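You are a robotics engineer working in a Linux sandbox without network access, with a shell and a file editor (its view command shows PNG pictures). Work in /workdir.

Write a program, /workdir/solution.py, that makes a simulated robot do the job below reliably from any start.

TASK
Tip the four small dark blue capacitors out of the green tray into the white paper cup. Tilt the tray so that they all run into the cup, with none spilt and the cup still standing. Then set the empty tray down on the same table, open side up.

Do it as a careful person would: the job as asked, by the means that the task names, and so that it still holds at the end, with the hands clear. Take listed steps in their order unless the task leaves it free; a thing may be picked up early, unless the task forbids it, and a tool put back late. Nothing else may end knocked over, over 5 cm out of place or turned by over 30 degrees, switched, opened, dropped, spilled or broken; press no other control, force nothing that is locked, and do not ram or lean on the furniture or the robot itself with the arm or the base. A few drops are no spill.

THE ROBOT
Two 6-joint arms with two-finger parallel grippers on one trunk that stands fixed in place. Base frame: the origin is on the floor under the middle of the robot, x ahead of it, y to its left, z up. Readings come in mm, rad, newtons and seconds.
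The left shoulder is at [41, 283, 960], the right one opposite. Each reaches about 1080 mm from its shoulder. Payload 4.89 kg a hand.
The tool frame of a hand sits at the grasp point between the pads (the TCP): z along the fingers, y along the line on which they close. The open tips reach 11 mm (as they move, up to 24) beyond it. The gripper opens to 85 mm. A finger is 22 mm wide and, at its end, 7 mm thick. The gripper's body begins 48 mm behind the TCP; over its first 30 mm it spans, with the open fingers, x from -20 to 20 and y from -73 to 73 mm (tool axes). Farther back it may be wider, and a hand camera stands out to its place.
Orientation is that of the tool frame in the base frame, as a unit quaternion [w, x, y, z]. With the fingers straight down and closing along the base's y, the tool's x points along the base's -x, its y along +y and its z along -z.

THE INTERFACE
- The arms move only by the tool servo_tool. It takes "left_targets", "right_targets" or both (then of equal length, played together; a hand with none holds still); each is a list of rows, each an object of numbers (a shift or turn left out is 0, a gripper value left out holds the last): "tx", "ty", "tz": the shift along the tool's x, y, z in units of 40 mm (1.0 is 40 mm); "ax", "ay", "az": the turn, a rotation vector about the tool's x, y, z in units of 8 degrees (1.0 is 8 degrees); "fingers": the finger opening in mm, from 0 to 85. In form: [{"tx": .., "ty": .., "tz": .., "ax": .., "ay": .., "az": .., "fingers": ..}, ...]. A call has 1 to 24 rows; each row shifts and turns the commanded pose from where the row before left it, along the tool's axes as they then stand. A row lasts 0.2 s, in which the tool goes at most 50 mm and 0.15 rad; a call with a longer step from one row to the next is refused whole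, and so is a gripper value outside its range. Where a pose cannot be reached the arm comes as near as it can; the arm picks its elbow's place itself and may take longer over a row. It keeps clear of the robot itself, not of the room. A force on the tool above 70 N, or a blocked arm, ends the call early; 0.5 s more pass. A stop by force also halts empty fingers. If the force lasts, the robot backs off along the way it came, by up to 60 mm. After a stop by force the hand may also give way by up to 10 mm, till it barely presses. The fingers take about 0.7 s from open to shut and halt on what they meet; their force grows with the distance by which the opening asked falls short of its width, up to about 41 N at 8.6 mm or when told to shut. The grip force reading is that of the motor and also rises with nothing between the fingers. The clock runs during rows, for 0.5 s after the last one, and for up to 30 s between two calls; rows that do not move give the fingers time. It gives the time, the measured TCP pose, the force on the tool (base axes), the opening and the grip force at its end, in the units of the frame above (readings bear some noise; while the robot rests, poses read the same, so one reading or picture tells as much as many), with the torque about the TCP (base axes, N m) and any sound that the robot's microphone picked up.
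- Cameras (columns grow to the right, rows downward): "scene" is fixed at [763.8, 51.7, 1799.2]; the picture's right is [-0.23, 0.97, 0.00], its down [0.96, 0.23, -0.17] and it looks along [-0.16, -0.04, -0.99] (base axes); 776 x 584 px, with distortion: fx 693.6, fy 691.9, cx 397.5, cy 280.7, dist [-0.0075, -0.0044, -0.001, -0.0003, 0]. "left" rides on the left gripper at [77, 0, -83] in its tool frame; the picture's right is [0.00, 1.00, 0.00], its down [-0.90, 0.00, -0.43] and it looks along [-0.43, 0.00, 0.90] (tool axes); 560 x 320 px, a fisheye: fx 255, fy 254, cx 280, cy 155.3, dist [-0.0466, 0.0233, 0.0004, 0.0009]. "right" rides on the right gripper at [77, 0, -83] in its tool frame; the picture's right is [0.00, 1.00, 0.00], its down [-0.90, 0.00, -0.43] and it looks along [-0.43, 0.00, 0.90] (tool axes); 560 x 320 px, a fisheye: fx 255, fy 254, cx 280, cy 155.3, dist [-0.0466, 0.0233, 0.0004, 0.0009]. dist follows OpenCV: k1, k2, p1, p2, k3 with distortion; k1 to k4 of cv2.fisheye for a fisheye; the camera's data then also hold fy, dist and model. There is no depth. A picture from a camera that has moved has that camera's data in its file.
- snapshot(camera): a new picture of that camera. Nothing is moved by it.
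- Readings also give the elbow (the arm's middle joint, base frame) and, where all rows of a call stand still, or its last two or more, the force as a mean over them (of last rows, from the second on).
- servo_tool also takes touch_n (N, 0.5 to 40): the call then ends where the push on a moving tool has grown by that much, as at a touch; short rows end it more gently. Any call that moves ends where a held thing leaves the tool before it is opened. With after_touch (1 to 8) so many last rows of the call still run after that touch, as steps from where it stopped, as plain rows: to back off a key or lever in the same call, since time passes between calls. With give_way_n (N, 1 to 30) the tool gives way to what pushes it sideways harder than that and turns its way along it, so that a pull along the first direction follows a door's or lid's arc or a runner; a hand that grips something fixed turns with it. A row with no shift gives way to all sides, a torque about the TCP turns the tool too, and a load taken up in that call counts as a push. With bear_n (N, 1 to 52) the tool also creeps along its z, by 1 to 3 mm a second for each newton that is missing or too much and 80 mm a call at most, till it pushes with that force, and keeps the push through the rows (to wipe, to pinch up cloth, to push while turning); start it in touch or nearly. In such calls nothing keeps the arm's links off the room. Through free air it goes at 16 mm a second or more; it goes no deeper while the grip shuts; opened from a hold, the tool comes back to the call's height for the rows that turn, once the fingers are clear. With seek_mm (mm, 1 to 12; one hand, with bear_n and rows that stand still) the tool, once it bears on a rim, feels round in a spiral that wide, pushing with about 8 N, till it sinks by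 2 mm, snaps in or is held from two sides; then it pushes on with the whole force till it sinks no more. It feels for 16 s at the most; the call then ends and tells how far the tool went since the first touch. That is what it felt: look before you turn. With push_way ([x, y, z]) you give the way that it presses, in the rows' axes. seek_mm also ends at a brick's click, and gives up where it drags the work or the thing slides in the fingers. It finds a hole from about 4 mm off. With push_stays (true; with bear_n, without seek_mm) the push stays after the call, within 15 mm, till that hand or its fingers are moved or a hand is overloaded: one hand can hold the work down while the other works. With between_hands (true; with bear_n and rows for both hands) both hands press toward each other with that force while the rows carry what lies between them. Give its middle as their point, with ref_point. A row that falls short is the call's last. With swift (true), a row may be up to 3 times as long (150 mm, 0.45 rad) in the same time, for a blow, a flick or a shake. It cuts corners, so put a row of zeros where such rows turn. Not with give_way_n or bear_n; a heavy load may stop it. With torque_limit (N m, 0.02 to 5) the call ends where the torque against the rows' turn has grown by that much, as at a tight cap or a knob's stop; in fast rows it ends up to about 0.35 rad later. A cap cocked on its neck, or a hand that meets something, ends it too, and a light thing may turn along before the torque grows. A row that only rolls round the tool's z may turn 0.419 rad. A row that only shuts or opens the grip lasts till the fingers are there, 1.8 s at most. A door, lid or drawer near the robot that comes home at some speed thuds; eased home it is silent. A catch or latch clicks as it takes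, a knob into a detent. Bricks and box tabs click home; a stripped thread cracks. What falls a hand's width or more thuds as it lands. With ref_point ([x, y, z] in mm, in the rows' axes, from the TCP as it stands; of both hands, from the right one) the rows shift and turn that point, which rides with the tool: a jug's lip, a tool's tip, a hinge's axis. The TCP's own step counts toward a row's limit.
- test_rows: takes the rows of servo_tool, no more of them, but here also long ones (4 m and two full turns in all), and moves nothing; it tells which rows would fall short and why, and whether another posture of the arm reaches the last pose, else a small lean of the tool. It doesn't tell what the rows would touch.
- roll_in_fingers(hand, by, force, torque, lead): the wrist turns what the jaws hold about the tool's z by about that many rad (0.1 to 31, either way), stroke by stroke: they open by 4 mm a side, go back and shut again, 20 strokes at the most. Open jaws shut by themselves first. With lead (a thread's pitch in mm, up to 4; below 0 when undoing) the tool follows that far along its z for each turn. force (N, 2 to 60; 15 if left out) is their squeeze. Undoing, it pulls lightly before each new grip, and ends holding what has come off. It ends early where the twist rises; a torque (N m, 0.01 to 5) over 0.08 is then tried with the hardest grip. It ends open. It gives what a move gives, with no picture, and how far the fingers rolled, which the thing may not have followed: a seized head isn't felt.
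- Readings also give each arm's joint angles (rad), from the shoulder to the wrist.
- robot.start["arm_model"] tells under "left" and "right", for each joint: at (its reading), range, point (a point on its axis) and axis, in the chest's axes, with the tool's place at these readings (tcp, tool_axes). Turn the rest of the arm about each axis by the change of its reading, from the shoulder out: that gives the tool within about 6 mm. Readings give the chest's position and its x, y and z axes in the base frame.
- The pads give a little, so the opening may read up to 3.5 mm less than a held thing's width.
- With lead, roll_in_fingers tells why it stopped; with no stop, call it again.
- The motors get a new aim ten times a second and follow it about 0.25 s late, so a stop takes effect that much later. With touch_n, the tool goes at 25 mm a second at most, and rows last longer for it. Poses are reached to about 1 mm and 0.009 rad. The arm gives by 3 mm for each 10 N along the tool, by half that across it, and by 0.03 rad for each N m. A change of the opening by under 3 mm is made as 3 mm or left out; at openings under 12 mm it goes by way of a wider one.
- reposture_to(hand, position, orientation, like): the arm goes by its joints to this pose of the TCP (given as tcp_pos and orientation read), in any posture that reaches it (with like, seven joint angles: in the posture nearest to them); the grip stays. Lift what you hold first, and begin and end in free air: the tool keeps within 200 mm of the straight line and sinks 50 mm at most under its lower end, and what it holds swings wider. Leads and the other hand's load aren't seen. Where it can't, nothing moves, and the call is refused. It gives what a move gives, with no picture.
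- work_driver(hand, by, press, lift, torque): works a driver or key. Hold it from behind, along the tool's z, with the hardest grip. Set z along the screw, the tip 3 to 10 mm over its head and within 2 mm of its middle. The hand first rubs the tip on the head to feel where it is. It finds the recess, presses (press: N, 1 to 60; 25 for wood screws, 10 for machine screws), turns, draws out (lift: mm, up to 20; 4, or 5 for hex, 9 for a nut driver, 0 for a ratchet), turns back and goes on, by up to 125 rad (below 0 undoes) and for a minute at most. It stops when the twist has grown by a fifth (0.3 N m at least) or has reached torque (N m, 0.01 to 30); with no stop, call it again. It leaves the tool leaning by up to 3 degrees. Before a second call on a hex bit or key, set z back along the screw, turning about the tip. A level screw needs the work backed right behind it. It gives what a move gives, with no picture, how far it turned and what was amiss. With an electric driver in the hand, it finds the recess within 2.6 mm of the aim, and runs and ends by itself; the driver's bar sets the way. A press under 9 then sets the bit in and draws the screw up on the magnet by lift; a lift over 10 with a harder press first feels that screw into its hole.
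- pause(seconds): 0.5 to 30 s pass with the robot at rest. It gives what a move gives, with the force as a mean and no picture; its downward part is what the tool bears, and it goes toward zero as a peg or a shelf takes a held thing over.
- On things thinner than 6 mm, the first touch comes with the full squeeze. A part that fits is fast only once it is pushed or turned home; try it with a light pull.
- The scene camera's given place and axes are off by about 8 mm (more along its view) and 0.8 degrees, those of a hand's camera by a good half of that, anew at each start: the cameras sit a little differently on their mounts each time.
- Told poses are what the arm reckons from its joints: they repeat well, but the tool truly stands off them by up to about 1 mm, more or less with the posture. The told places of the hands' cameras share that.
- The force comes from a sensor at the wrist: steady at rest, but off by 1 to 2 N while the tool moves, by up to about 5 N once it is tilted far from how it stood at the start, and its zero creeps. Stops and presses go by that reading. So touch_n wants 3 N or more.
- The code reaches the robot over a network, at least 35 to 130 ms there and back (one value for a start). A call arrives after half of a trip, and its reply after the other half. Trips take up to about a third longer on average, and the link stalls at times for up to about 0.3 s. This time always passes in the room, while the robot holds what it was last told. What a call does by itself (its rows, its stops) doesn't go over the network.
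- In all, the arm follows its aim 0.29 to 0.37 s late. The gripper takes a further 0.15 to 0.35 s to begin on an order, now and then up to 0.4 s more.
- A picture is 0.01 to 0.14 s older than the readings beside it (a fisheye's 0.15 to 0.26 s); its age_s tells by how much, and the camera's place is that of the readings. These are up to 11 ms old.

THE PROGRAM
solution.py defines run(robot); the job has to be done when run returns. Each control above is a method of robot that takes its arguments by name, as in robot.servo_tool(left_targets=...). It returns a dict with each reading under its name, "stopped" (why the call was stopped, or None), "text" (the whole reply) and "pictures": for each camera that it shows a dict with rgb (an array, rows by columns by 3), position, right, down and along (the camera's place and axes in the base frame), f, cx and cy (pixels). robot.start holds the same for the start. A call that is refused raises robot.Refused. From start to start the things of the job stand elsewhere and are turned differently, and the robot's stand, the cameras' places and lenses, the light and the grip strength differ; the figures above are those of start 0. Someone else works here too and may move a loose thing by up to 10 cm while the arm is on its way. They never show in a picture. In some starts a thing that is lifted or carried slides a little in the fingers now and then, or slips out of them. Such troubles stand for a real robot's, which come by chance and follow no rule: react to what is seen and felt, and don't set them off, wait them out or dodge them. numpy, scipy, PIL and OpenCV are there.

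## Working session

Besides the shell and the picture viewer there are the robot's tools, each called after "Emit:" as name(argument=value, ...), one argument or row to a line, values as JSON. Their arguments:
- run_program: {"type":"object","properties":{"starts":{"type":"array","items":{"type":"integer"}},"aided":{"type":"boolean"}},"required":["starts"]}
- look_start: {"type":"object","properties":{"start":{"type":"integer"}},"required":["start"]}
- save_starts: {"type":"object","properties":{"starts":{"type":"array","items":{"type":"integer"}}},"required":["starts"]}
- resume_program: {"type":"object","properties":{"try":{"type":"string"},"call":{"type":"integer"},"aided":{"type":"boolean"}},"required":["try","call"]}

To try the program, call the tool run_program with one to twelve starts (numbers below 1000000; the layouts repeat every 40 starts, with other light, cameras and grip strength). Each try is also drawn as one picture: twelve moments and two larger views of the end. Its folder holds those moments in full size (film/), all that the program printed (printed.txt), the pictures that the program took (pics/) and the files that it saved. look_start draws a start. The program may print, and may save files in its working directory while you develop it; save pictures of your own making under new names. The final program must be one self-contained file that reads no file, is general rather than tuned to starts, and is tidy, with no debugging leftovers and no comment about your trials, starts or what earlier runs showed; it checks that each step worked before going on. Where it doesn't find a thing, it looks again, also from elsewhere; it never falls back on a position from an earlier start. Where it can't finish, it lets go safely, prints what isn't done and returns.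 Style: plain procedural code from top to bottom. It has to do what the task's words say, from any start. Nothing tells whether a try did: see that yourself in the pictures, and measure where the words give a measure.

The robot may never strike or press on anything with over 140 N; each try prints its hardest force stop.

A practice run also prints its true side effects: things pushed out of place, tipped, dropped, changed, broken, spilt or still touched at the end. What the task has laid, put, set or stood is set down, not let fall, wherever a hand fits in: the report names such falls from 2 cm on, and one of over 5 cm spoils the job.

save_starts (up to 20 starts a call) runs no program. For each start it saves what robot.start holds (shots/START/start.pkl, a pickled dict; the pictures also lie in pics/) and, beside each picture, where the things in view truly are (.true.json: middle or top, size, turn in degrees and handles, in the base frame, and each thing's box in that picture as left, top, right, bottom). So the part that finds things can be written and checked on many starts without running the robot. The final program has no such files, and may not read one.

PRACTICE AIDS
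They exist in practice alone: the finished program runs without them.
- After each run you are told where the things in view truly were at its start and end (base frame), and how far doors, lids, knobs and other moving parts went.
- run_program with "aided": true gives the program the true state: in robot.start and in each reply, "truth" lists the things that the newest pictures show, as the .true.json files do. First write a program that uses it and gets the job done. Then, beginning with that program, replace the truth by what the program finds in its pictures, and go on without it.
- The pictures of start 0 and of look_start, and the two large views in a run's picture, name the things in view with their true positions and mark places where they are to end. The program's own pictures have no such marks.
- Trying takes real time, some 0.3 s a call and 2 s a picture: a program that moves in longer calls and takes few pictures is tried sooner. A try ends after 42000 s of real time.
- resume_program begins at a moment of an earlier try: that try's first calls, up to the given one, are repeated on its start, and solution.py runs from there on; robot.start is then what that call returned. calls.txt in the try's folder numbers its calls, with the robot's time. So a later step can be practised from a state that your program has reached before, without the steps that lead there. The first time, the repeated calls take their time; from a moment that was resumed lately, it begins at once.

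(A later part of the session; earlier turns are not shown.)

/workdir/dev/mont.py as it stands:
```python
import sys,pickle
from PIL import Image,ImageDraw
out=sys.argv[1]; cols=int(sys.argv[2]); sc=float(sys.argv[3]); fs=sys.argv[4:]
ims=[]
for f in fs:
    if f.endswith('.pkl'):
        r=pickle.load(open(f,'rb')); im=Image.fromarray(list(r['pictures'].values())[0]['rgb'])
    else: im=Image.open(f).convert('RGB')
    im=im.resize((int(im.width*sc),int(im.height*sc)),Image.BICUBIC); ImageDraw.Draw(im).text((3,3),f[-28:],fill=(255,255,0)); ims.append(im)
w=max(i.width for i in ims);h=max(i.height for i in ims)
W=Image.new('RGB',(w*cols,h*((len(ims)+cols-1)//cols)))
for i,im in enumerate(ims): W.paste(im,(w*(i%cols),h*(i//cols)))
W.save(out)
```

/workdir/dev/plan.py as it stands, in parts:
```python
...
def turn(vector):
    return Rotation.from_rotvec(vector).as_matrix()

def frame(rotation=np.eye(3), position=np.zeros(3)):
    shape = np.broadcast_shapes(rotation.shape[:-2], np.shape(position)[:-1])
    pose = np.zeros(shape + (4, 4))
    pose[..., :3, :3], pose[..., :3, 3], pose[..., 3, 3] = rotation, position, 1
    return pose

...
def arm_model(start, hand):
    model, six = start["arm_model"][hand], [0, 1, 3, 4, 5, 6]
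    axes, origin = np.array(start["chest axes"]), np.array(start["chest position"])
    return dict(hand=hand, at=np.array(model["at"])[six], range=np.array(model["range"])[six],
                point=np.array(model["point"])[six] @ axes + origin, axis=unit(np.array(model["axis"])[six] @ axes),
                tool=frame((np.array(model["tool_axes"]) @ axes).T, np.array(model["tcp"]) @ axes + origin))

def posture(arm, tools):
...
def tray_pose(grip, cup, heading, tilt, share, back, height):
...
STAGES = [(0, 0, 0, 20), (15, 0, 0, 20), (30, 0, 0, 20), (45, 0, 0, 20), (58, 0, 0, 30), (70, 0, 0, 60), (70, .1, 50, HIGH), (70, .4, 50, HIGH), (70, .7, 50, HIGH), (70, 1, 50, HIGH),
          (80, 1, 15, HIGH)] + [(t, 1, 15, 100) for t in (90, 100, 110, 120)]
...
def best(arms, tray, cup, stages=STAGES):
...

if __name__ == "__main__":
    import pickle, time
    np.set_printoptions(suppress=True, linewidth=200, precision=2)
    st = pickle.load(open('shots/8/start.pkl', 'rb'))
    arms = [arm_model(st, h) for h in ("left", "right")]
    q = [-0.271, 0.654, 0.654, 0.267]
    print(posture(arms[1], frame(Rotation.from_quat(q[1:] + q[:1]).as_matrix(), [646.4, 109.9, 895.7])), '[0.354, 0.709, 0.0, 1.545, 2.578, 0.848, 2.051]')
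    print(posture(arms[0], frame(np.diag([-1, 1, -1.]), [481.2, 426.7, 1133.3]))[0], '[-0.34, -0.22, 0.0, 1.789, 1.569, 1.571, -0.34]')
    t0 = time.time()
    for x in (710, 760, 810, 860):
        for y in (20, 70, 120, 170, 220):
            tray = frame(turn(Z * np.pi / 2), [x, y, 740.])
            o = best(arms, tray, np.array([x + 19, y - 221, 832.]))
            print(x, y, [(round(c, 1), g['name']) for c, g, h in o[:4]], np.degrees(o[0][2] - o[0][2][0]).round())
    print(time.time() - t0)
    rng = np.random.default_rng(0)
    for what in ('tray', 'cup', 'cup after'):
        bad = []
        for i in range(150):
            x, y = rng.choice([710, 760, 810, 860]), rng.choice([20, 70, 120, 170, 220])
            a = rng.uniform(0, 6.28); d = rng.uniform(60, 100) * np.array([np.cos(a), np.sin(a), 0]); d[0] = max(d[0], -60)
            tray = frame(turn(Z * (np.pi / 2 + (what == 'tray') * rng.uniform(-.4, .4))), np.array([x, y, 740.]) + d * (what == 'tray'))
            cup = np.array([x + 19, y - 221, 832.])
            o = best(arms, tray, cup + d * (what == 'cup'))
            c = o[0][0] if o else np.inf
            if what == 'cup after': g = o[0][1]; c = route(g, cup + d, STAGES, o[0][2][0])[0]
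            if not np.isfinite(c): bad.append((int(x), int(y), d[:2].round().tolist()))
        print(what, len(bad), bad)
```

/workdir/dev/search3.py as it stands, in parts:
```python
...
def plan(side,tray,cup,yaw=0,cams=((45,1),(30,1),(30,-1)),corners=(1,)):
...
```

```bash
cd /workdir; python3 - <<'E'
src=open('dev/plan.py').read().split('if __name__')[0]
src+='''
import pickle
np.set_printoptions(suppress=True,linewidth=200,precision=2)
S={}
def tool(h):
    w,*v=S['r'][h+'_orientation']
    return frame(Rotation.from_quat([*v,w]).as_matrix(),np.array(S['r'][h+'_tcp_pos'],float))
def move(robot,h,poses,fingers=None,mm=40,rad=0.13,hold=0,**kw):
    T=tool(h); p,R=T[:3,3],T[:3,:3]; rows=[]
    for T1 in poses:
        p1,R1=T1[:3,3],T1[:3,:3]
        w=Rotation.from_matrix(R.T@R1).as_rotvec(); n=max(1,int(np.ceil(max(np.linalg.norm(p1-p)/mm,np.linalg.norm(w)/rad))))
        d=(p1-p)/n
        for i in range(n):
            t=R.T@d/40; a=np.degrees(w/n)/8
            row=dict(tx=t[0],ty=t[1],tz=t[2],ax=a[0],ay=a[1],az=a[2])
            if fingers is not None: row['fingers']=fingers
            rows.append({k:float(v) for k,v in row.items()}); R=R@turn(w/n)
        p=p1
    rows+=[dict(tx=0.)]*hold
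    for i in range(0,len(rows),24):
        r=robot.servo_tool(**{h+'_targets':rows[i:i+24]},**kw); S['r']=r
        extra=[k for k in r if not k.startswith(('left','right','chest')) and k not in('stopped','text','clock','truth','pictures')]
        if extra: print('EXTRA',{k:r[k] for k in extra})
        if r['stopped']: print('STOP',r['stopped']); break
    T=tool(h)
    print(h,'t',r['clock'],'err',T[:3,3]-p,np.degrees(Rotation.from_matrix(T[:3,:3]@R.T).as_rotvec()),'q',r[h+'_joint angles'],'F',r[h+'_ft_force'],r[h+'_wrist_torque'],'w',r[h+'_gripper_width'],r[h+'_grasp_force'])
    return r
def snap(robot,c,name):
    r=robot.snapshot(camera=c)
    r['tools']={h:tool(h) for h in('left','right')}; r['grip']=S.get('g')
    pickle.dump(r,open(name+'.pkl','wb'))
    print('  ',name,[(t['name'][:3],t['centre'],t['yaw'],t['tilt']) for t in r['truth'] if t['name'] in('print tray','paper cup','capacitor')])
    for t in r['truth']:
        if t['name']=='print tray': S['tray']=frame(turn(Z*np.radians(t['yaw'])),np.array(t['centre'])-15*Z)
        if t['name']=='paper cup': S['cup']=np.array(t['centre'])+46*Z
    return r
def up(h): return frame(position=Z*h)
def run(robot):
    S['r']=robot.start
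    arms=[arm_model(robot.start,h) for h in('left','right')]
    snap(robot,'scene','s0')
    for it in range(3):
        tray0=S['tray']
        cost,g,hs=best(arms,S['tray'],S['cup'])[0]; S['g']=g; h=g['arm']['hand']; o='left' if h=='right' else 'right'
        print(cost,g['name'],np.degrees(hs))
        T=tool(o); T[:3,3]=[400,480 if o=='left' else -480,1200]; move(robot,o,[T])
        G=g['rest']@g['tool']; T=up(130)@G
        j=posture(g['arm'],T)[0]; q=Rotation.from_matrix(T[:3,:3]).as_quat()
        r=robot.reposture_to(hand=h,position=T[:3,3].tolist(),orientation=q[[3,0,1,2]].tolist(),like=np.insert(j,2,0).tolist()); S['r']=r
        print(r['text'][:60],r['stopped'],r[h+'_joint angles'],j,r['clock'])
        move(robot,h,[T],fingers=32)
        snap(robot,h,f'h{it}')
        if np.abs(S['tray']-tray0)[:3,3].max()>4: print('MOVED'); continue
        move(robot,h,[up(40)@G]); snap(robot,h,f'i{it}')
        if np.abs(S['tray']-tray0)[:3,3].max()>4: print('MOVED'); move(robot,h,[T]); continue
        break
    move(robot,h,[up(8)@G],mm=15)
    r=move(robot,h,[up(-10)@G],mm=2,touch_n=4); print(r['text'])
    print('touch at',tool(h)[2,3]-740)
    move(robot,h,[G],mm=10)
    move(robot,h,[G],fingers=0,hold=2)
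    snap(robot,h,'g')
    def at(i,st=None):
        tilt,*rest=st or STAGES[i]; return tray_pose(g,S['cup'],hs[i],np.radians(tilt),*rest)@g['tool']
    move(robot,h,[at(0)],mm=8); snap(robot,h,'l')
    move(robot,h,[at(1),at(2)],mm=15,rad=0.04,hold=2); snap(robot,h,'t30')
    move(robot,h,[at(i) for i in range(3,10)],mm=20,rad=0.07,hold=1); snap(robot,h,'t70')
    move(robot,h,[at(9),at(10)],mm=10,rad=0.05,hold=1); snap(robot,h,'t80')
    move(robot,h,[at(11),at(12)],mm=10,rad=0.03,hold=1); snap(robot,h,'t100')
    move(robot,h,[at(13)],mm=10,rad=0.02,hold=2); snap(robot,h,'t110')
    move(robot,h,[at(14)],mm=10,rad=0.02,hold=2); snap(robot,h,'t120')
    move(robot,h,[at(i) for i in range(13,8,-1)],mm=20,rad=0.07,hold=1); snap(robot,h,'e70')
    move(robot,h,[at(i) for i in range(8,-1,-1)],mm=25,rad=0.1,hold=1); snap(robot,h,'e0')
    r=move(robot,h,[up(-8)@G],mm=2,touch_n=4)
    print('down at',tool(h)[2,3]-G[2,3])
    move(robot,h,[tool(h)],fingers=32,hold=2)
    move(robot,h,[up(130)@G]); snap(robot,h,'end'); snap(robot,'scene','s1')
'''
open('solution.py','w').write(src); open('dev/exp2.py','w').write(src)
E
```

```text
(no output)
```

Emit:
run_program(
  starts=[0,3],
  aided=true,
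)

```text
start 0: the program ran to its end; ended at 56 s after 36 calls; force stops 0; side effects: none; picture: runs/003_start0/film.png
truly, at the start (base frame, mm): print tray middle [810.0, 220.0, 755.0], turned -90.0 degrees; paper cup middle [829.0, -1.0, 786.0], turned 177.0 degrees; capacitor middle [810.0, 200.0, 755.0], turned 180.0 degrees; capacitor middle [810.0, 240.0, 755.0], turned 180.0 degrees; capacitor middle [830.0, 220.0, 755.0], turned 180.0 degrees; capacitor middle [790.0, 220.0, 755.0], turned 180.0 degrees; third wall-side table top top [1045.0, 634.0, 740.0], turned -89.0 degrees
truly, at the end (base frame, mm): print tray middle [811.0, 219.0, 755.0], turned -90.0 degrees; paper cup middle [829.0, -1.0, 786.0], turned 177.0 degrees; capacitor middle [755.0, 148.0, 755.0], turned -165.0 degrees; capacitor middle [820.0, -12.0, 759.0], turned 76.0 degrees; capacitor middle [768.0, 148.0, 755.0], turned 135.0 degrees; capacitor middle [755.0, 161.0, 755.0], turned 165.0 degrees; third wall-side table top top [1045.0, 634.0, 740.0], turned -89.0 degrees; laptop middle [1170.0, 400.0, 748.0], turned -85.0 degrees
, 3.541, 2.389, 0.822] F [-1.6, 0.1, -1.2] [-0.09, 0.07, 0.01] w 3.2 35.7
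   t120 [('pri', [818.0, 0.0, 940.0], -24.0, 114), ('pap', [829.0, -1.0, 786.0], 177.0, 0), ('cap', [855.0, 14.0, 859.0], 96.0, 114), ('cap', [820.0, -12.0, 759.0], 76.0, 142), ('cap', [858.0, 5.0, 867.0], 135.0, 114), ('cap', [846.0, 18.0, 866.0], 121.0, 114)]
left t 44.6 err [ 0.64 -0.36 -0.35] [0.02 0.34 0.05] q [0.295, 0.883, 0.0, 1.011, 2.635, 1.684, 1.45] F [-1.4, -0.5, -0.8] [0.0, -0.1, 0.1] w 3.2 36.4
   e70 [('pri', [905.0, 86.0, 938.0], -65.0, 65), ('pap', [829.0, -1.0, 786.0], 177.0, 0), ('cap', [890.0, 48.0, 857.0], 175.0, 65), ('cap', [820.0, -12.0, 759.0], 76.0, 142), ('cap', [899.0, 45.0, 866.0], 136.0, 65), ('cap', [886.0, 57.0, 865.0], 150.0, 65)]
left t 51.3 err [ 0.4  -0.3   2.25] [ 0.06 -0.29 -0.04] q [-0.147, 1.054, 0.0, 1.068, 1.957, 0.712, 1.346] F [1.3, -2.6, 5.8] [0.46, 0.03, -0.06] w 2.9 36.4
   e0 [('pri', [811.0, 219.0, 755.0], -90.0, 0), ('pap', [829.0, -1.0, 786.0], 177.0, 0), ('cap', [755.0, 148.0, 755.0], -165.0, 0), ('cap', [820.0, -12.0, 759.0], 76.0, 142), ('cap', [768.0, 148.0, 755.0], 135.0, 0), ('cap', [755.0, 161.0, 755.0], 165.0, 0)]
EXTRA {'stopped in row 3 (left hand)': "the force on the tool changed by as much as was asked; the commanded pose now lies on the row's line, as far along as the tool got"}
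STOP stopped in row 3 (left hand): the force on the tool changed by as much as was asked; the commanded pose now lies on the row's line, as far along as the tool got
left t 52.7 err [ 0.4  -0.2  30.25] [-0.12 -0.25  0.03] q [-0.148, 1.056, 0.0, 1.068, 1.955, 0.709, 1.344] F [1.4, -2.1, 3.4] [0.35, 0.03, -0.08] w 2.9 36.0
down at 22.246608493214353
left t 54.7 err [0. 0. 0.] [0. 0. 0.] q [-0.148, 1.054, 0.0, 1.068, 1.955, 0.709, 1.344] F [0.9, -1.9, 2.4] [0.4, 0.04, -0.07] w 32.0 0.1
left t 56.1 err [ 0.4   0.   -0.55] [0.27 0.14 0.11] q [-0.147, 0.925, 0.0, 1.019, 1.775, 0.716, 1.351] F [1.1, -2.0, 1.9] [0.36, 0.06, -0.11] w 32.0 0.0
   end [('pri', [811.0, 219.0, 755.0], -90.0, 0), ('pap', [829.0, -1.0, 786.0], 177.0, 0), ('cap', [755.0, 148.0, 755.0], -165.0, 0), ('cap', [820.0, -12.0, 759.0], 76.0, 142), ('cap', [768.0, 148.0, 755.0], 135.0, 0), ('cap', [755.0, 161.0, 755.0], 165.0, 0)]
   s1 [('pri', [811.0, 219.0, 755.0], -90.0, 0), ('pap', [829.0, -1.0, 786.0], 177.0, 0), ('cap', [755.0, 148.0, 755.0], -165.0, 0), ('cap', [820.0, -12.0, 759.0], 76.0, 142), ('cap', [768.0, 148.0, 755.0], 135.0, 0), ('cap', [755.0, 161.0, 755.0], 165.0, 0)]

start 3: the program ran to its end; ended at 56 s after 36 calls; force stops 0; side effects: none; picture: runs/003_start3/film.png
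truly, at the start (base frame, mm): print tray middle [710.0, 20.0, 755.0], turned -90.0 degrees; paper cup middle [729.0, -201.0, 786.0], turned 177.0 degrees; capacitor middle [710.0, 0.0, 755.0], turned 180.0 degrees; capacitor middle [710.0, 40.0, 755.0], turned 180.0 degrees; capacitor middle [730.0, 20.0, 755.0], turned 180.0 degrees; capacitor middle [690.0, 20.0, 755.0], turned 180.0 degrees; third wall-side table top top [945.0, 434.0, 740.0], turned -89.0 degrees; mini camera middle [808.0, -555.0, 749.0], turned -81.0 degrees
truly, at the end (base frame, mm): print tray middle [711.0, 19.0, 755.0], turned -90.0 degrees; paper cup middle [725.0, -204.0, 786.0], turned 177.0 degrees; capacitor middle [728.0, -221.0, 757.0], turned 116.0 degrees; capacitor middle [711.0, -206.0, 757.0], turned 117.0 degrees; capacitor middle [728.0, -192.0, 752.0], turned 133.0 degrees; capacitor middle [733.0, -208.0, 757.0], turned -71.0 degrees; third wall-side table top top [945.0, 434.0, 740.0], turned -89.0 degrees; laptop middle [1070.0, 200.0, 748.0], turned -85.0 degrees
[-0.14, -0.66, -0.07] w 2.9 30.9
   t120 [('pri', [702.0, -204.0, 936.0], -33.0, 120), ('pap', [725.0, -204.0, 786.0], 177.0, 0), ('cap', [728.0, -221.0, 757.0], 116.0, 0), ('cap', [711.0, -206.0, 757.0], 117.0, 0), ('cap', [728.0, -192.0, 752.0], 133.0, 90), ('cap', [733.0, -208.0, 757.0], -71.0, 61)]
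left t 41.9 err [ 0.64 -0.81 -0.25] [ 0.09  0.3  -0.29] q [0.569, 0.972, 0.0, 0.838, 2.534, 1.777, 1.553] F [0.8, 0.7, -3.4] [-0.19, -0.17, -0.08] w 2.9 31.4
   e70 [('pri', [797.0, -137.0, 949.0], -72.0, 70), ('pap', [725.0, -204.0, 786.0], 177.0, 0), ('cap', [728.0, -221.0, 757.0], 116.0, 0), ('cap', [711.0, -206.0, 757.0], 117.0, 0), ('cap', [728.0, -192.0, 752.0], 133.0, 90), ('cap', [733.0, -208.0, 757.0], -71.0, 61)]
left t 49.1 err [-0.5   0.5  -0.25] [0.13 0.07 0.15] q [0.112, 0.963, 0.0, 1.367, 2.464, 0.707, 1.747] F [0.5, -0.7, 0.3] [0.14, -0.06, -0.14] w 2.9 31.4
   e0 [('pri', [710.0, 20.0, 776.0], -90.0, 0), ('pap', [725.0, -204.0, 786.0], 177.0, 0), ('cap', [728.0, -221.0, 757.0], 116.0, 0), ('cap', [711.0, -206.0, 757.0], 117.0, 0), ('cap', [728.0, -192.0, 752.0], 133.0, 90), ('cap', [733.0, -208.0, 757.0], -71.0, 61)]
EXTRA {'stopped in row 13 (left hand)': "the force on the tool changed by as much as was asked; the commanded pose now lies on the row's line, as far along as the tool got"}
STOP stopped in row 13 (left hand): the force on the tool changed by as much as was asked; the commanded pose now lies on the row's line, as far along as the tool got
left t 52.5 err [ 0.4  -0.7   6.65] [0.06 0.14 0.11] q [0.112, 1.002, 0.0, 1.358, 2.492, 0.705, 1.749] F [1.1, -0.6, 2.4] [0.13, 0.02, -0.18] w 2.9 31.0
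down at -1.3533915067856697
left t 54.4 err [0.  0.  0.1] [0. 0. 0.] q [0.112, 1.002, 0.0, 1.358, 2.492, 0.705, 1.749] F [0.7, -0.6, 1.8] [0.2, 0.02, -0.13] w 32.0 0.2
left t 56.0 err [-1.1   0.2   0.45] [-0.01 -0.22 -0.08] q [0.112, 0.798, 0.0, 1.353, 2.283, 0.705, 1.742] F [0.3, -0.7, 1.4] [0.16, -0.01, -0.12] w 32.0 0.1
   end [('pri', [711.0, 19.0, 755.0], -90.0, 0), ('pap', [725.0, -204.0, 786.0], 177.0, 0), ('cap', [728.0, -221.0, 757.0], 116.0, 0), ('cap', [711.0, -206.0, 757.0], 117.0, 0), ('cap', [728.0, -192.0, 752.0], 133.0, 90), ('cap', [733.0, -208.0, 757.0], -71.0, 61)]
   s1 [('pri', [711.0, 19.0, 755.0], -90.0, 0), ('pap', [725.0, -204.0, 786.0], 177.0, 0), ('cap', [728.0, -221.0, 757.0], 116.0, 0), ('cap', [711.0, -206.0, 757.0], 117.0, 0), ('cap', [728.0, -192.0, 752.0], 133.0, 90), ('cap', [733.0, -208.0, 757.0], -71.0, 61)]
```

```bash
cd /workdir; ls runs; grep -v "^\(chest\|left_\|right_\)" runs/*_start0/printed.txt | cut -c1-330
```

```text
002_start8
003_start0
003_start3
   s0 [('pri', [810.0, 220.0, 755.0], -90.0, 0), ('pap', [829.0, -1.0, 786.0], 177.0, 0), ('cap', [810.0, 200.0, 755.0], 180.0, 0), ('cap', [810.0, 240.0, 755.0], 180.0, 0), ('cap', [830.0, 220.0, 755.0], 180.0, 0), ('cap', [790.0, 220.0, 755.0], 180.0, 0)]
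0.3270768267483017 ('left', 0, 1) [-90. -90. -90. -90. -90. -90. -90. -90. -90. -90. -90. -90. -90. -90. -90.]
right t 2.8 err [-0.3  0.6 -0.4] [ 0.23 -0.12 -0.  ] q [-0.576, -0.396, 0.0, 1.737, 1.339, 1.566, -0.572] F [0.3, 0.4, -0.4] [-0.05, 0.07, -0.02] w 85.2 0.1
clock: 5.1
left t 6.8 err [ 0.2  -0.1   0.35] [-0.01  0.22  0.08] q [-0.147, 0.925, 0.0, 1.019, 1.768, 0.71, 1.346] F [0.9, -1.5, 2.1] [0.34, 0.04, -0.06] w 32.4 0.1
   h0 [('pri', [810.0, 220.0, 755.0], -90.0, 0), ('pap', [829.0, -1.0, 786.0], 177.0, 0), ('cap', [810.0, 200.0, 755.0], 180.0, 0), ('cap', [810.0, 240.0, 755.0], 180.0, 0), ('cap', [830.0, 220.0, 755.0], 180.0, 0), ('cap', [790.0, 220.0, 755.0], 180.0, 0)]
left t 8.3 err [-1.   -0.2  -0.65] [ 0.06  0.07 -0.03] q [-0.147, 1.03, 0.0, 1.066, 1.92, 0.71, 1.342] F [1.0, -2.1, 2.2] [0.4, 0.04, -0.07] w 32.4 0.0
   i0 [('pri', [810.0, 220.0, 755.0], -90.0, 0), ('pap', [829.0, -1.0, 786.0], 177.0, 0), ('cap', [810.0, 200.0, 755.0], 180.0, 0), ('cap', [810.0, 240.0, 755.0], 180.0, 0), ('cap', [830.0, 220.0, 755.0], 180.0, 0), ('cap', [790.0, 220.0, 755.0], 180.0, 0)]
left t 9.9 err [0.1  0.   0.55] [-0.05 -0.03 -0.07] q [-0.147, 1.075, 0.0, 1.063, 1.963, 0.71, 1.342] F [1.2, -1.9, 1.9] [0.36, 0.07, -0.08] w 32.4 0.1
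EXTRA {'stopped in row 9 (left hand)': "the force on the tool changed by as much as was asked; the commanded pose now lies on the row's line, as far along as the tool got"}
STOP stopped in row 9 (left hand): the force on the tool changed by as much as was asked; the commanded pose now lies on the row's line, as far along as the tool got
left t 12.4 err [0.7  0.   7.55] [ 0.06  0.07 -0.03] q [-0.147, 1.093, 0.0, 1.059, 1.977, 0.71, 1.342] F [1.2, -1.8, 3.3] [0.36, 0.09, -0.07] w 32.4 0.0
clock: 12.4
left joints allow a turn about the tool's z of: [4.363, -1.571]
stopped in row 9 (left hand): the force on the tool changed by as much as was asked; the commanded pose now lies on the row's line, as far along as the tool got
touch at 27.399999999999977
left t 13.4 err [-0.5  -0.3  -0.55] [-0.05 -0.03 -0.07] q [-0.147, 1.087, 0.0, 1.066, 1.979, 0.712, 1.342] F [1.3, -2.4, 1.6] [0.37, 0.08, -0.11] w 32.4 0.0
left t 14.8 err [0.5  0.   0.55] [-0.27 -0.11 -0.04] q [-0.148, 1.089, 0.0, 1.061, 1.974, 0.707, 1.339] F [1.1, -1.9, 1.5] [0.32, 0.07, -0.09] w 2.9 36.4
   g [('pri', [811.0, 220.0, 755.0], -90.0, 0), ('pap', [829.0, -1.0, 786.0], 177.0, 0), ('cap', [811.0, 200.0, 755.0], 180.0, 0), ('cap', [811.0, 240.0, 755.0], 180.0, 0), ('cap', [831.0, 220.0, 755.0], 180.0, 0), ('cap', [791.0, 220.0, 755.0], 180.0, 0)]
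left t 17.2 err [-0.1   0.5   0.35] [ 0.13  0.29 -0.14] q [-0.148, 1.059, 0.0, 1.059, 1.937, 0.714, 1.342] F [0.4, -2.4, 6.3] [0.32, 0.12, -0.13] w 2.9 36.1
   l [('pri', [810.0, 220.0, 755.0], -90.0, 0), ('pap', [829.0, -1.0, 786.0], 177.0, 0), ('cap', [806.0, 201.0, 755.0], 179.0, 0), ('cap', [806.0, 240.0, 755.0], -180.0, 0), ('cap', [829.0, 219.0, 755.0], -178.0, 0), ('cap', [789.0, 219.0, 755.0], -179.0, 0)]
left t 21.4 err [-0.49 -0.29 -1.87] [ 0.01 -0.04  0.3 ] q [-0.058, 0.819, 0.0, 1.354, 2.47, 1.047, 1.436] F [0.6, -1.3, 1.0] [0.14, 0.08, 0.07] w 2.9 35.3
   t30 [('pri', [817.0, 226.0, 804.0], -85.0, 30), ('pap', [829.0, -1.0, 786.0], 177.0, 0), ('cap', [772.0, 162.0, 760.0], -171.0, 30), ('cap', [769.0, 185.0, 768.0], -171.0, 30), ('cap', [783.0, 161.0, 764.0], 146.0, 30), ('cap', [770.0, 173.0, 764.0], 160.0, 30)]
left t 28.1 err [-1.16 -0.76  1.45] [-0.03 -0.29  0.1 ] q [0.297, 0.878, 0.0, 1.021, 2.651, 1.689, 1.454] F [-1.4, -0.7, -1.1] [0.03, -0.09, 0.13] w 3.2 36.4
   t70 [('pri', [913.0, 90.0, 937.0], -64.0, 73), ('pap', [829.0, -1.0, 786.0], 177.0, 0), ('cap', [905.0, 58.0, 853.0], 159.0, 73), ('cap', [897.0, 76.0, 868.0], 159.0, 73), ('cap', [913.0, 54.0, 863.0], 134.0, 73), ('cap', [901.0, 67.0, 861.0], 140.0, 73)]
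left t 30.6 err [-0.36  0.74  0.32] [ 0.03  0.08 -0.18] q [0.4, 0.859, 0.0, 1.126, 2.812, 1.868, 1.408] F [-1.3, -0.4, -1.3] [-0.02, -0.07, 0.08] w 3.2 36.0
   t80 [('pri', [878.0, 56.0, 943.0], -57.0, 82), ('pap', [829.0, -1.0, 786.0], 177.0, 0), ('cap', [881.0, 35.0, 855.0], 143.0, 82), ('cap', [870.0, 51.0, 871.0], 143.0, 82), ('cap', [887.0, 29.0, 865.0], 131.0, 82), ('cap', [875.0, 43.0, 863.0], 134.0, 82)]
left t 34.1 err [ 0.34 -0.26 -0.32] [-0.21  0.04  0.04] q [0.525, 0.96, 0.0, 1.152, 3.145, 2.169, 1.203] F [-2.0, -0.3, -1.5] [-0.05, -0.08, 0.05] w 3.2 36.0
   t100 [('pri', [851.0, 28.0, 942.0], -41.0, 99), ('pap', [829.0, -1.0, 786.0], 177.0, 0), ('cap', [873.0, 23.0, 855.0], 114.0, 99), ('cap', [858.0, 36.0, 871.0], 117.0, 99), ('cap', [876.0, 16.0, 864.0], 132.0, 99), ('cap', [865.0, 29.0, 863.0], 126.0, 99)]
left t 37.3 err [ 0.7  -0.4   0.21] [-0.01 -0.02 -0.1 ] q [0.578, 1.047, 0.0, 1.11, 3.335, 2.29, 1.033] F [-2.2, 0.2, -1.5] [-0.08, -0.04, -0.01] w 3.2 36.5
   t110 [('pri', [835.0, 13.0, 943.0], -33.0, 106), ('pap', [829.0, -1.0, 786.0], 177.0, 0), ('cap', [866.0, 17.0, 858.0], 104.0, 106), ('cap', [849.0, 27.0, 873.0], 107.0, 106), ('cap', [869.0, 9.0, 867.0], 133.0, 106), ('cap', [857.0, 22.0, 865.0], 123.0, 106)]
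EXTRA {'heard': 'thud'}
left t 40.4 err [-0.92  0.68 -0.05] [ 0.02 -0.25  0.  ] q [0.623, 1.161, 0.0, 1.021, 3.541, 2.389, 0.822] F [-1.6, 0.1, -1.2] [-0.09, 0.07, 0.01] w 3.2 35.7
   t120 [('pri', [818.0, 0.0, 940.0], -24.0, 114), ('pap', [829.0, -1.0, 786.0], 177.0, 0), ('cap', [855.0, 14.0, 859.0], 96.0, 114), ('cap', [820.0, -12.0, 759.0], 76.0, 142), ('cap', [858.0, 5.0, 867.0], 135.0, 114), ('cap', [846.0, 18.0, 866.0], 121.0, 114)]
left t 44.6 err [ 0.64 -0.36 -0.35] [0.02 0.34 0.05] q [0.295, 0.883, 0.0, 1.011, 2.635, 1.684, 1.45] F [-1.4, -0.5, -0.8] [0.0, -0.1, 0.1] w 3.2 36.4
   e70 [('pri', [905.0, 86.0, 938.0], -65.0, 65), ('pap', [829.0, -1.0, 786.0], 177.0, 0), ('cap', [890.0, 48.0, 857.0], 175.0, 65), ('cap', [820.0, -12.0, 759.0], 76.0, 142), ('cap', [899.0, 45.0, 866.0], 136.0, 65), ('cap', [886.0, 57.0, 865.0], 150.0, 65)]
left t 51.3 err [ 0.4  -0.3   2.25] [ 0.06 -0.29 -0.04] q [-0.147, 1.054, 0.0, 1.068, 1.957, 0.712, 1.346] F [1.3, -2.6, 5.8] [0.46, 0.03, -0.06] w 2.9 36.4
   e0 [('pri', [811.0, 219.0, 755.0], -90.0, 0), ('pap', [829.0, -1.0, 786.0], 177.0, 0), ('cap', [755.0, 148.0, 755.0], -165.0, 0), ('cap', [820.0, -12.0, 759.0], 76.0, 142), ('cap', [768.0, 148.0, 755.0], 135.0, 0), ('cap', [755.0, 161.0, 755.0], 165.0, 0)]
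EXTRA {'stopped in row 3 (left hand)': "the force on the tool changed by as much as was asked; the commanded pose now lies on the row's line, as far along as the tool got"}
STOP stopped in row 3 (left hand): the force on the tool changed by as much as was asked; the commanded pose now lies on the row's line, as far along as the tool got
left t 52.7 err [ 0.4  -0.2  30.25] [-0.12 -0.25  0.03] q [-0.148, 1.056, 0.0, 1.068, 1.955, 0.709, 1.344] F [1.4, -2.1, 3.4] [0.35, 0.03, -0.08] w 2.9 36.0
down at 22.246608493214353
left t 54.7 err [0. 0. 0.] [0. 0. 0.] q [-0.148, 1.054, 0.0, 1.068, 1.955, 0.709, 1.344] F [0.9, -1.9, 2.4] [0.4, 0.04, -0.07] w 32.0 0.1
left t 56.1 err [ 0.4   0.   -0.55] [0.27 0.14 0.11] q [-0.147, 0.925, 0.0, 1.019, 1.775, 0.716, 1.351] F [1.1, -2.0, 1.9] [0.36, 0.06, -0.11] w 32.0 0.0
   end [('pri', [811.0, 219.0, 755.0], -90.0, 0), ('pap', [829.0, -1.0, 786.0], 177.0, 0), ('cap', [755.0, 148.0, 755.0], -165.0, 0), ('cap', [820.0, -12.0, 759.0], 76.0, 142), ('cap', [768.0, 148.0, 755.0], 135.0, 0), ('cap', [755.0, 161.0, 755.0], 165.0, 0)]
   s1 [('pri', [811.0, 219.0, 755.0], -90.0, 0), ('pap', [829.0, -1.0, 786.0], 177.0, 0), ('cap', [755.0, 148.0, 755.0], -165.0, 0), ('cap', [820.0, -12.0, 759.0], 76.0, 142), ('cap', [768.0, 148.0, 755.0], 135.0, 0), ('cap', [755.0, 161.0, 755.0], 165.0, 0)]
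```

```bash
cd /workdir/runs/003_start0; python3 ../../dev/mont.py ../../dev/m.png 3 1.2 h0.pkl g.pkl l.pkl t30.pkl t70.pkl t80.pkl t110.pkl t120.pkl e70.pkl; cd ../003_start3;  python3 ../../dev/mont.py ../../dev/m2.png 3 1.2 h0.pkl g.pkl l.pkl t30.pkl t70.pkl t80.pkl t110.pkl t120.pkl e70.pkl; grep -v "^\(chest\|left_\|right_\)" printed.txt | cut -c1-290 | sed -n 9,34p
```

```text
left t 9.4 err [-0.3  -0.1   0.25] [-0.12  0.04 -0.11] q [0.112, 0.984, 0.0, 1.365, 2.48, 0.705, 1.742] F [0.7, -0.8, 1.7] [0.2, 0.02, -0.15] w 32.0 0.0
EXTRA {'stopped in row 9 (left hand)': "the force on the tool changed by as much as was asked; the commanded pose now lies on the row's line, as far along as the tool got"}
STOP stopped in row 9 (left hand): the force on the tool changed by as much as was asked; the commanded pose now lies on the row's line, as far along as the tool got
left t 11.8 err [-0.1   0.3   7.25] [-0.09  0.07 -0.03] q [0.11, 1.004, 0.0, 1.36, 2.494, 0.705, 1.742] F [0.5, -0.9, 2.0] [0.21, 0.0, -0.11] w 32.0 0.1
clock: 11.8
left joints allow a turn about the tool's z of: [4.712, -1.222]
stopped in row 9 (left hand): the force on the tool changed by as much as was asked; the commanded pose now lies on the row's line, as far along as the tool got
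touch at 27.100000000000023
left t 12.7 err [-0.1  -0.8   0.55] [ 0.24 -0.05  0.47] q [0.113, 0.997, 0.0, 1.363, 2.503, 0.712, 1.758] F [0.1, -1.2, 1.4] [0.2, -0.05, -0.07] w 32.0 0.0
left t 14.0 err [-0.2   0.1  -0.85] [-0.01 -0.07 -0.15] q [0.112, 1.0, 0.0, 1.36, 2.489, 0.705, 1.738] F [0.3, -0.7, 1.4] [0.16, 0.03, -0.12] w 2.9 31.2
   g [('pri', [710.0, 20.0, 755.0], -90.0, 0), ('pap', [729.0, -201.0, 786.0], 177.0, 0), ('cap', [710.0, 0.0, 755.0], 180.0, 0), ('cap', [710.0, 40.0, 755.0], 180.0, 0), ('cap', [730.0, 20.0, 755.0], 180.0, 0), ('cap', [690.0, 20.0, 755.0], 180.0, 0)]
left t 15.5 err [0.1  0.1  0.45] [-0.12  0.19 -0.18] q [0.112, 0.965, 0.0, 1.361, 2.454, 0.703, 1.738] F [0.4, -1.1, -0.5] [0.11, -0.1, -0.12] w 2.9 31.0
   l [('pri', [710.0, 20.0, 776.0], -90.0, 0), ('pap', [729.0, -201.0, 786.0], 177.0, 0), ('cap', [710.0, 0.0, 777.0], 180.0, 0), ('cap', [710.0, 40.0, 776.0], 180.0, 0), ('cap', [730.0, 20.0, 777.0], 180.0, 0), ('cap', [690.0, 20.0, 776.0], 180.0, 0)]
left t 19.8 err [ 0.21 -0.33 -0.87] [ 0.06  0.04 -0.06] q [0.232, 0.777, 0.0, 1.456, 2.606, 1.098, 1.6] F [0.8, -0.4, -0.6] [0.04, 0.01, -0.1] w 2.9 30.9
   t30 [('pri', [710.0, 19.0, 824.0], -93.0, 30), ('pap', [729.0, -201.0, 786.0], 177.0, 0), ('cap', [667.0, -39.0, 784.0], -142.0, 30), ('cap', [656.0, -24.0, 784.0], 102.0, 30), ('cap', [666.0, -19.0, 790.0], -125.0, 30), ('cap', [655.0, -36.0, 779.0], 172.0, 30)]
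left t 25.4 err [ 0.04 -0.61 -0.75] [ 0.19 -0.07  0.12] q [0.567, 0.976, 0.0, 0.838, 2.545, 1.784, 1.555] F [1.2, 0.4, -4.1] [-0.18, -0.19, -0.09] w 2.9 31.4
   t70 [('pri', [801.0, -134.0, 949.0], -71.0, 70), ('pap', [729.0, -201.0, 786.0], 177.0, 0), ('cap', [792.0, -166.0, 873.0], -142.0, 70), ('cap', [781.0, -151.0, 873.0], 117.0, 70), ('cap', [789.0, -157.0, 881.0], 153.0, 70), ('cap', [784.0, -161.0, 865.0], 149.0, 70)]
left t 28.1 err [ 0.47 -0.17  0.82] [ 0.21 -0.17  0.1 ] q [0.653, 0.955, 0.0, 0.942, 2.728, 1.868, 1.401] F [1.0, 0.4, -3.6] [-0.18, -0.18, -0.08] w 2.9 31.2
   t80 [('pri', [765.0, -169.0, 952.0], -69.0, 80), ('pap', [729.0, -201.0, 786.0], 177.0, 0), ('cap', [764.0, -193.0, 873.0], -150.0, 80), ('cap', [754.0, -177.0, 873.0], 115.0, 80), ('cap', [760.0, -184.0, 881.0], 134.0, 80), ('cap', [758.0, -186.0, 864.0], 131.0, 80)]
left t 31.5 err [ 0.01  0.03 -0.12] [-0.12  0.11  0.13] q [0.77, 1.04, 0.0, 0.99, 3.07, 2.154, 1.19] F [0.8, 0.5, -4.8] [-0.17, -0.43, -0.09] w 2.9 30.9
   t100 [('pri', [734.0, -187.0, 943.0], -50.0, 100), ('pap', [729.0, -201.0, 786.0], 177.0, 0), ('cap', [756.0, -197.0, 864.0], 29.0, 100), ('cap', [746.0, -181.0, 864.0], 126.0, 100), ('cap', [750.0, -190.0, 873.0], 105.0, 100), ('cap', [752.0, -188.0, 856.0], 109.0, 100)]
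left t 34.6 err [ 0.51  0.34 -0.09] [-0.04 -0.08 -0.21] q [0.819, 1.122, 0.0, 0.949, 3.257, 2.269, 1.025] F [0.2, 0.5, -5.6] [-0.19, -0.6, -0.1] w 2.9 31.3
   t110 [('pri', [719.0, -195.0, 941.0], -41.0, 110), ('pap', [729.0, -201.0, 786.0], 177.0, 0), ('cap', [753.0, -199.0, 866.0], 29.0, 110), ('cap', [744.0, -183.0, 866.0], 131.0, 110), ('cap', [745.0, -193.0, 874.0], 89.0, 110), ('cap', [751.0, -190.0, 857.0], 98.0, 110)]
EXTRA {'heard': 'thud'}
left t 37.6 err [-0.71 -0.01  0.25] [-0.3  -0.24  0.28] q [0.862, 1.241, 0.0, 0.843, 3.447, 2.372, 0.824] F [-0.2, 0.5, -5.7] [-0.14, -0.66, -0.07] w 2.9 30.9
   t120 [('pri', [702.0, -204.0, 936.0], -33.0, 120), ('pap', [725.0, -204.0, 786.0], 177.0, 0), ('cap', [728.0, -221.0, 757.0], 116.0, 0), ('cap', [711.0, -206.0, 757.0], 117.0, 0), ('cap', [728.0, -192.0, 752.0], 133.0, 90), ('cap', [733.0, -208.0, 757.0], -71.0, 61)]
```

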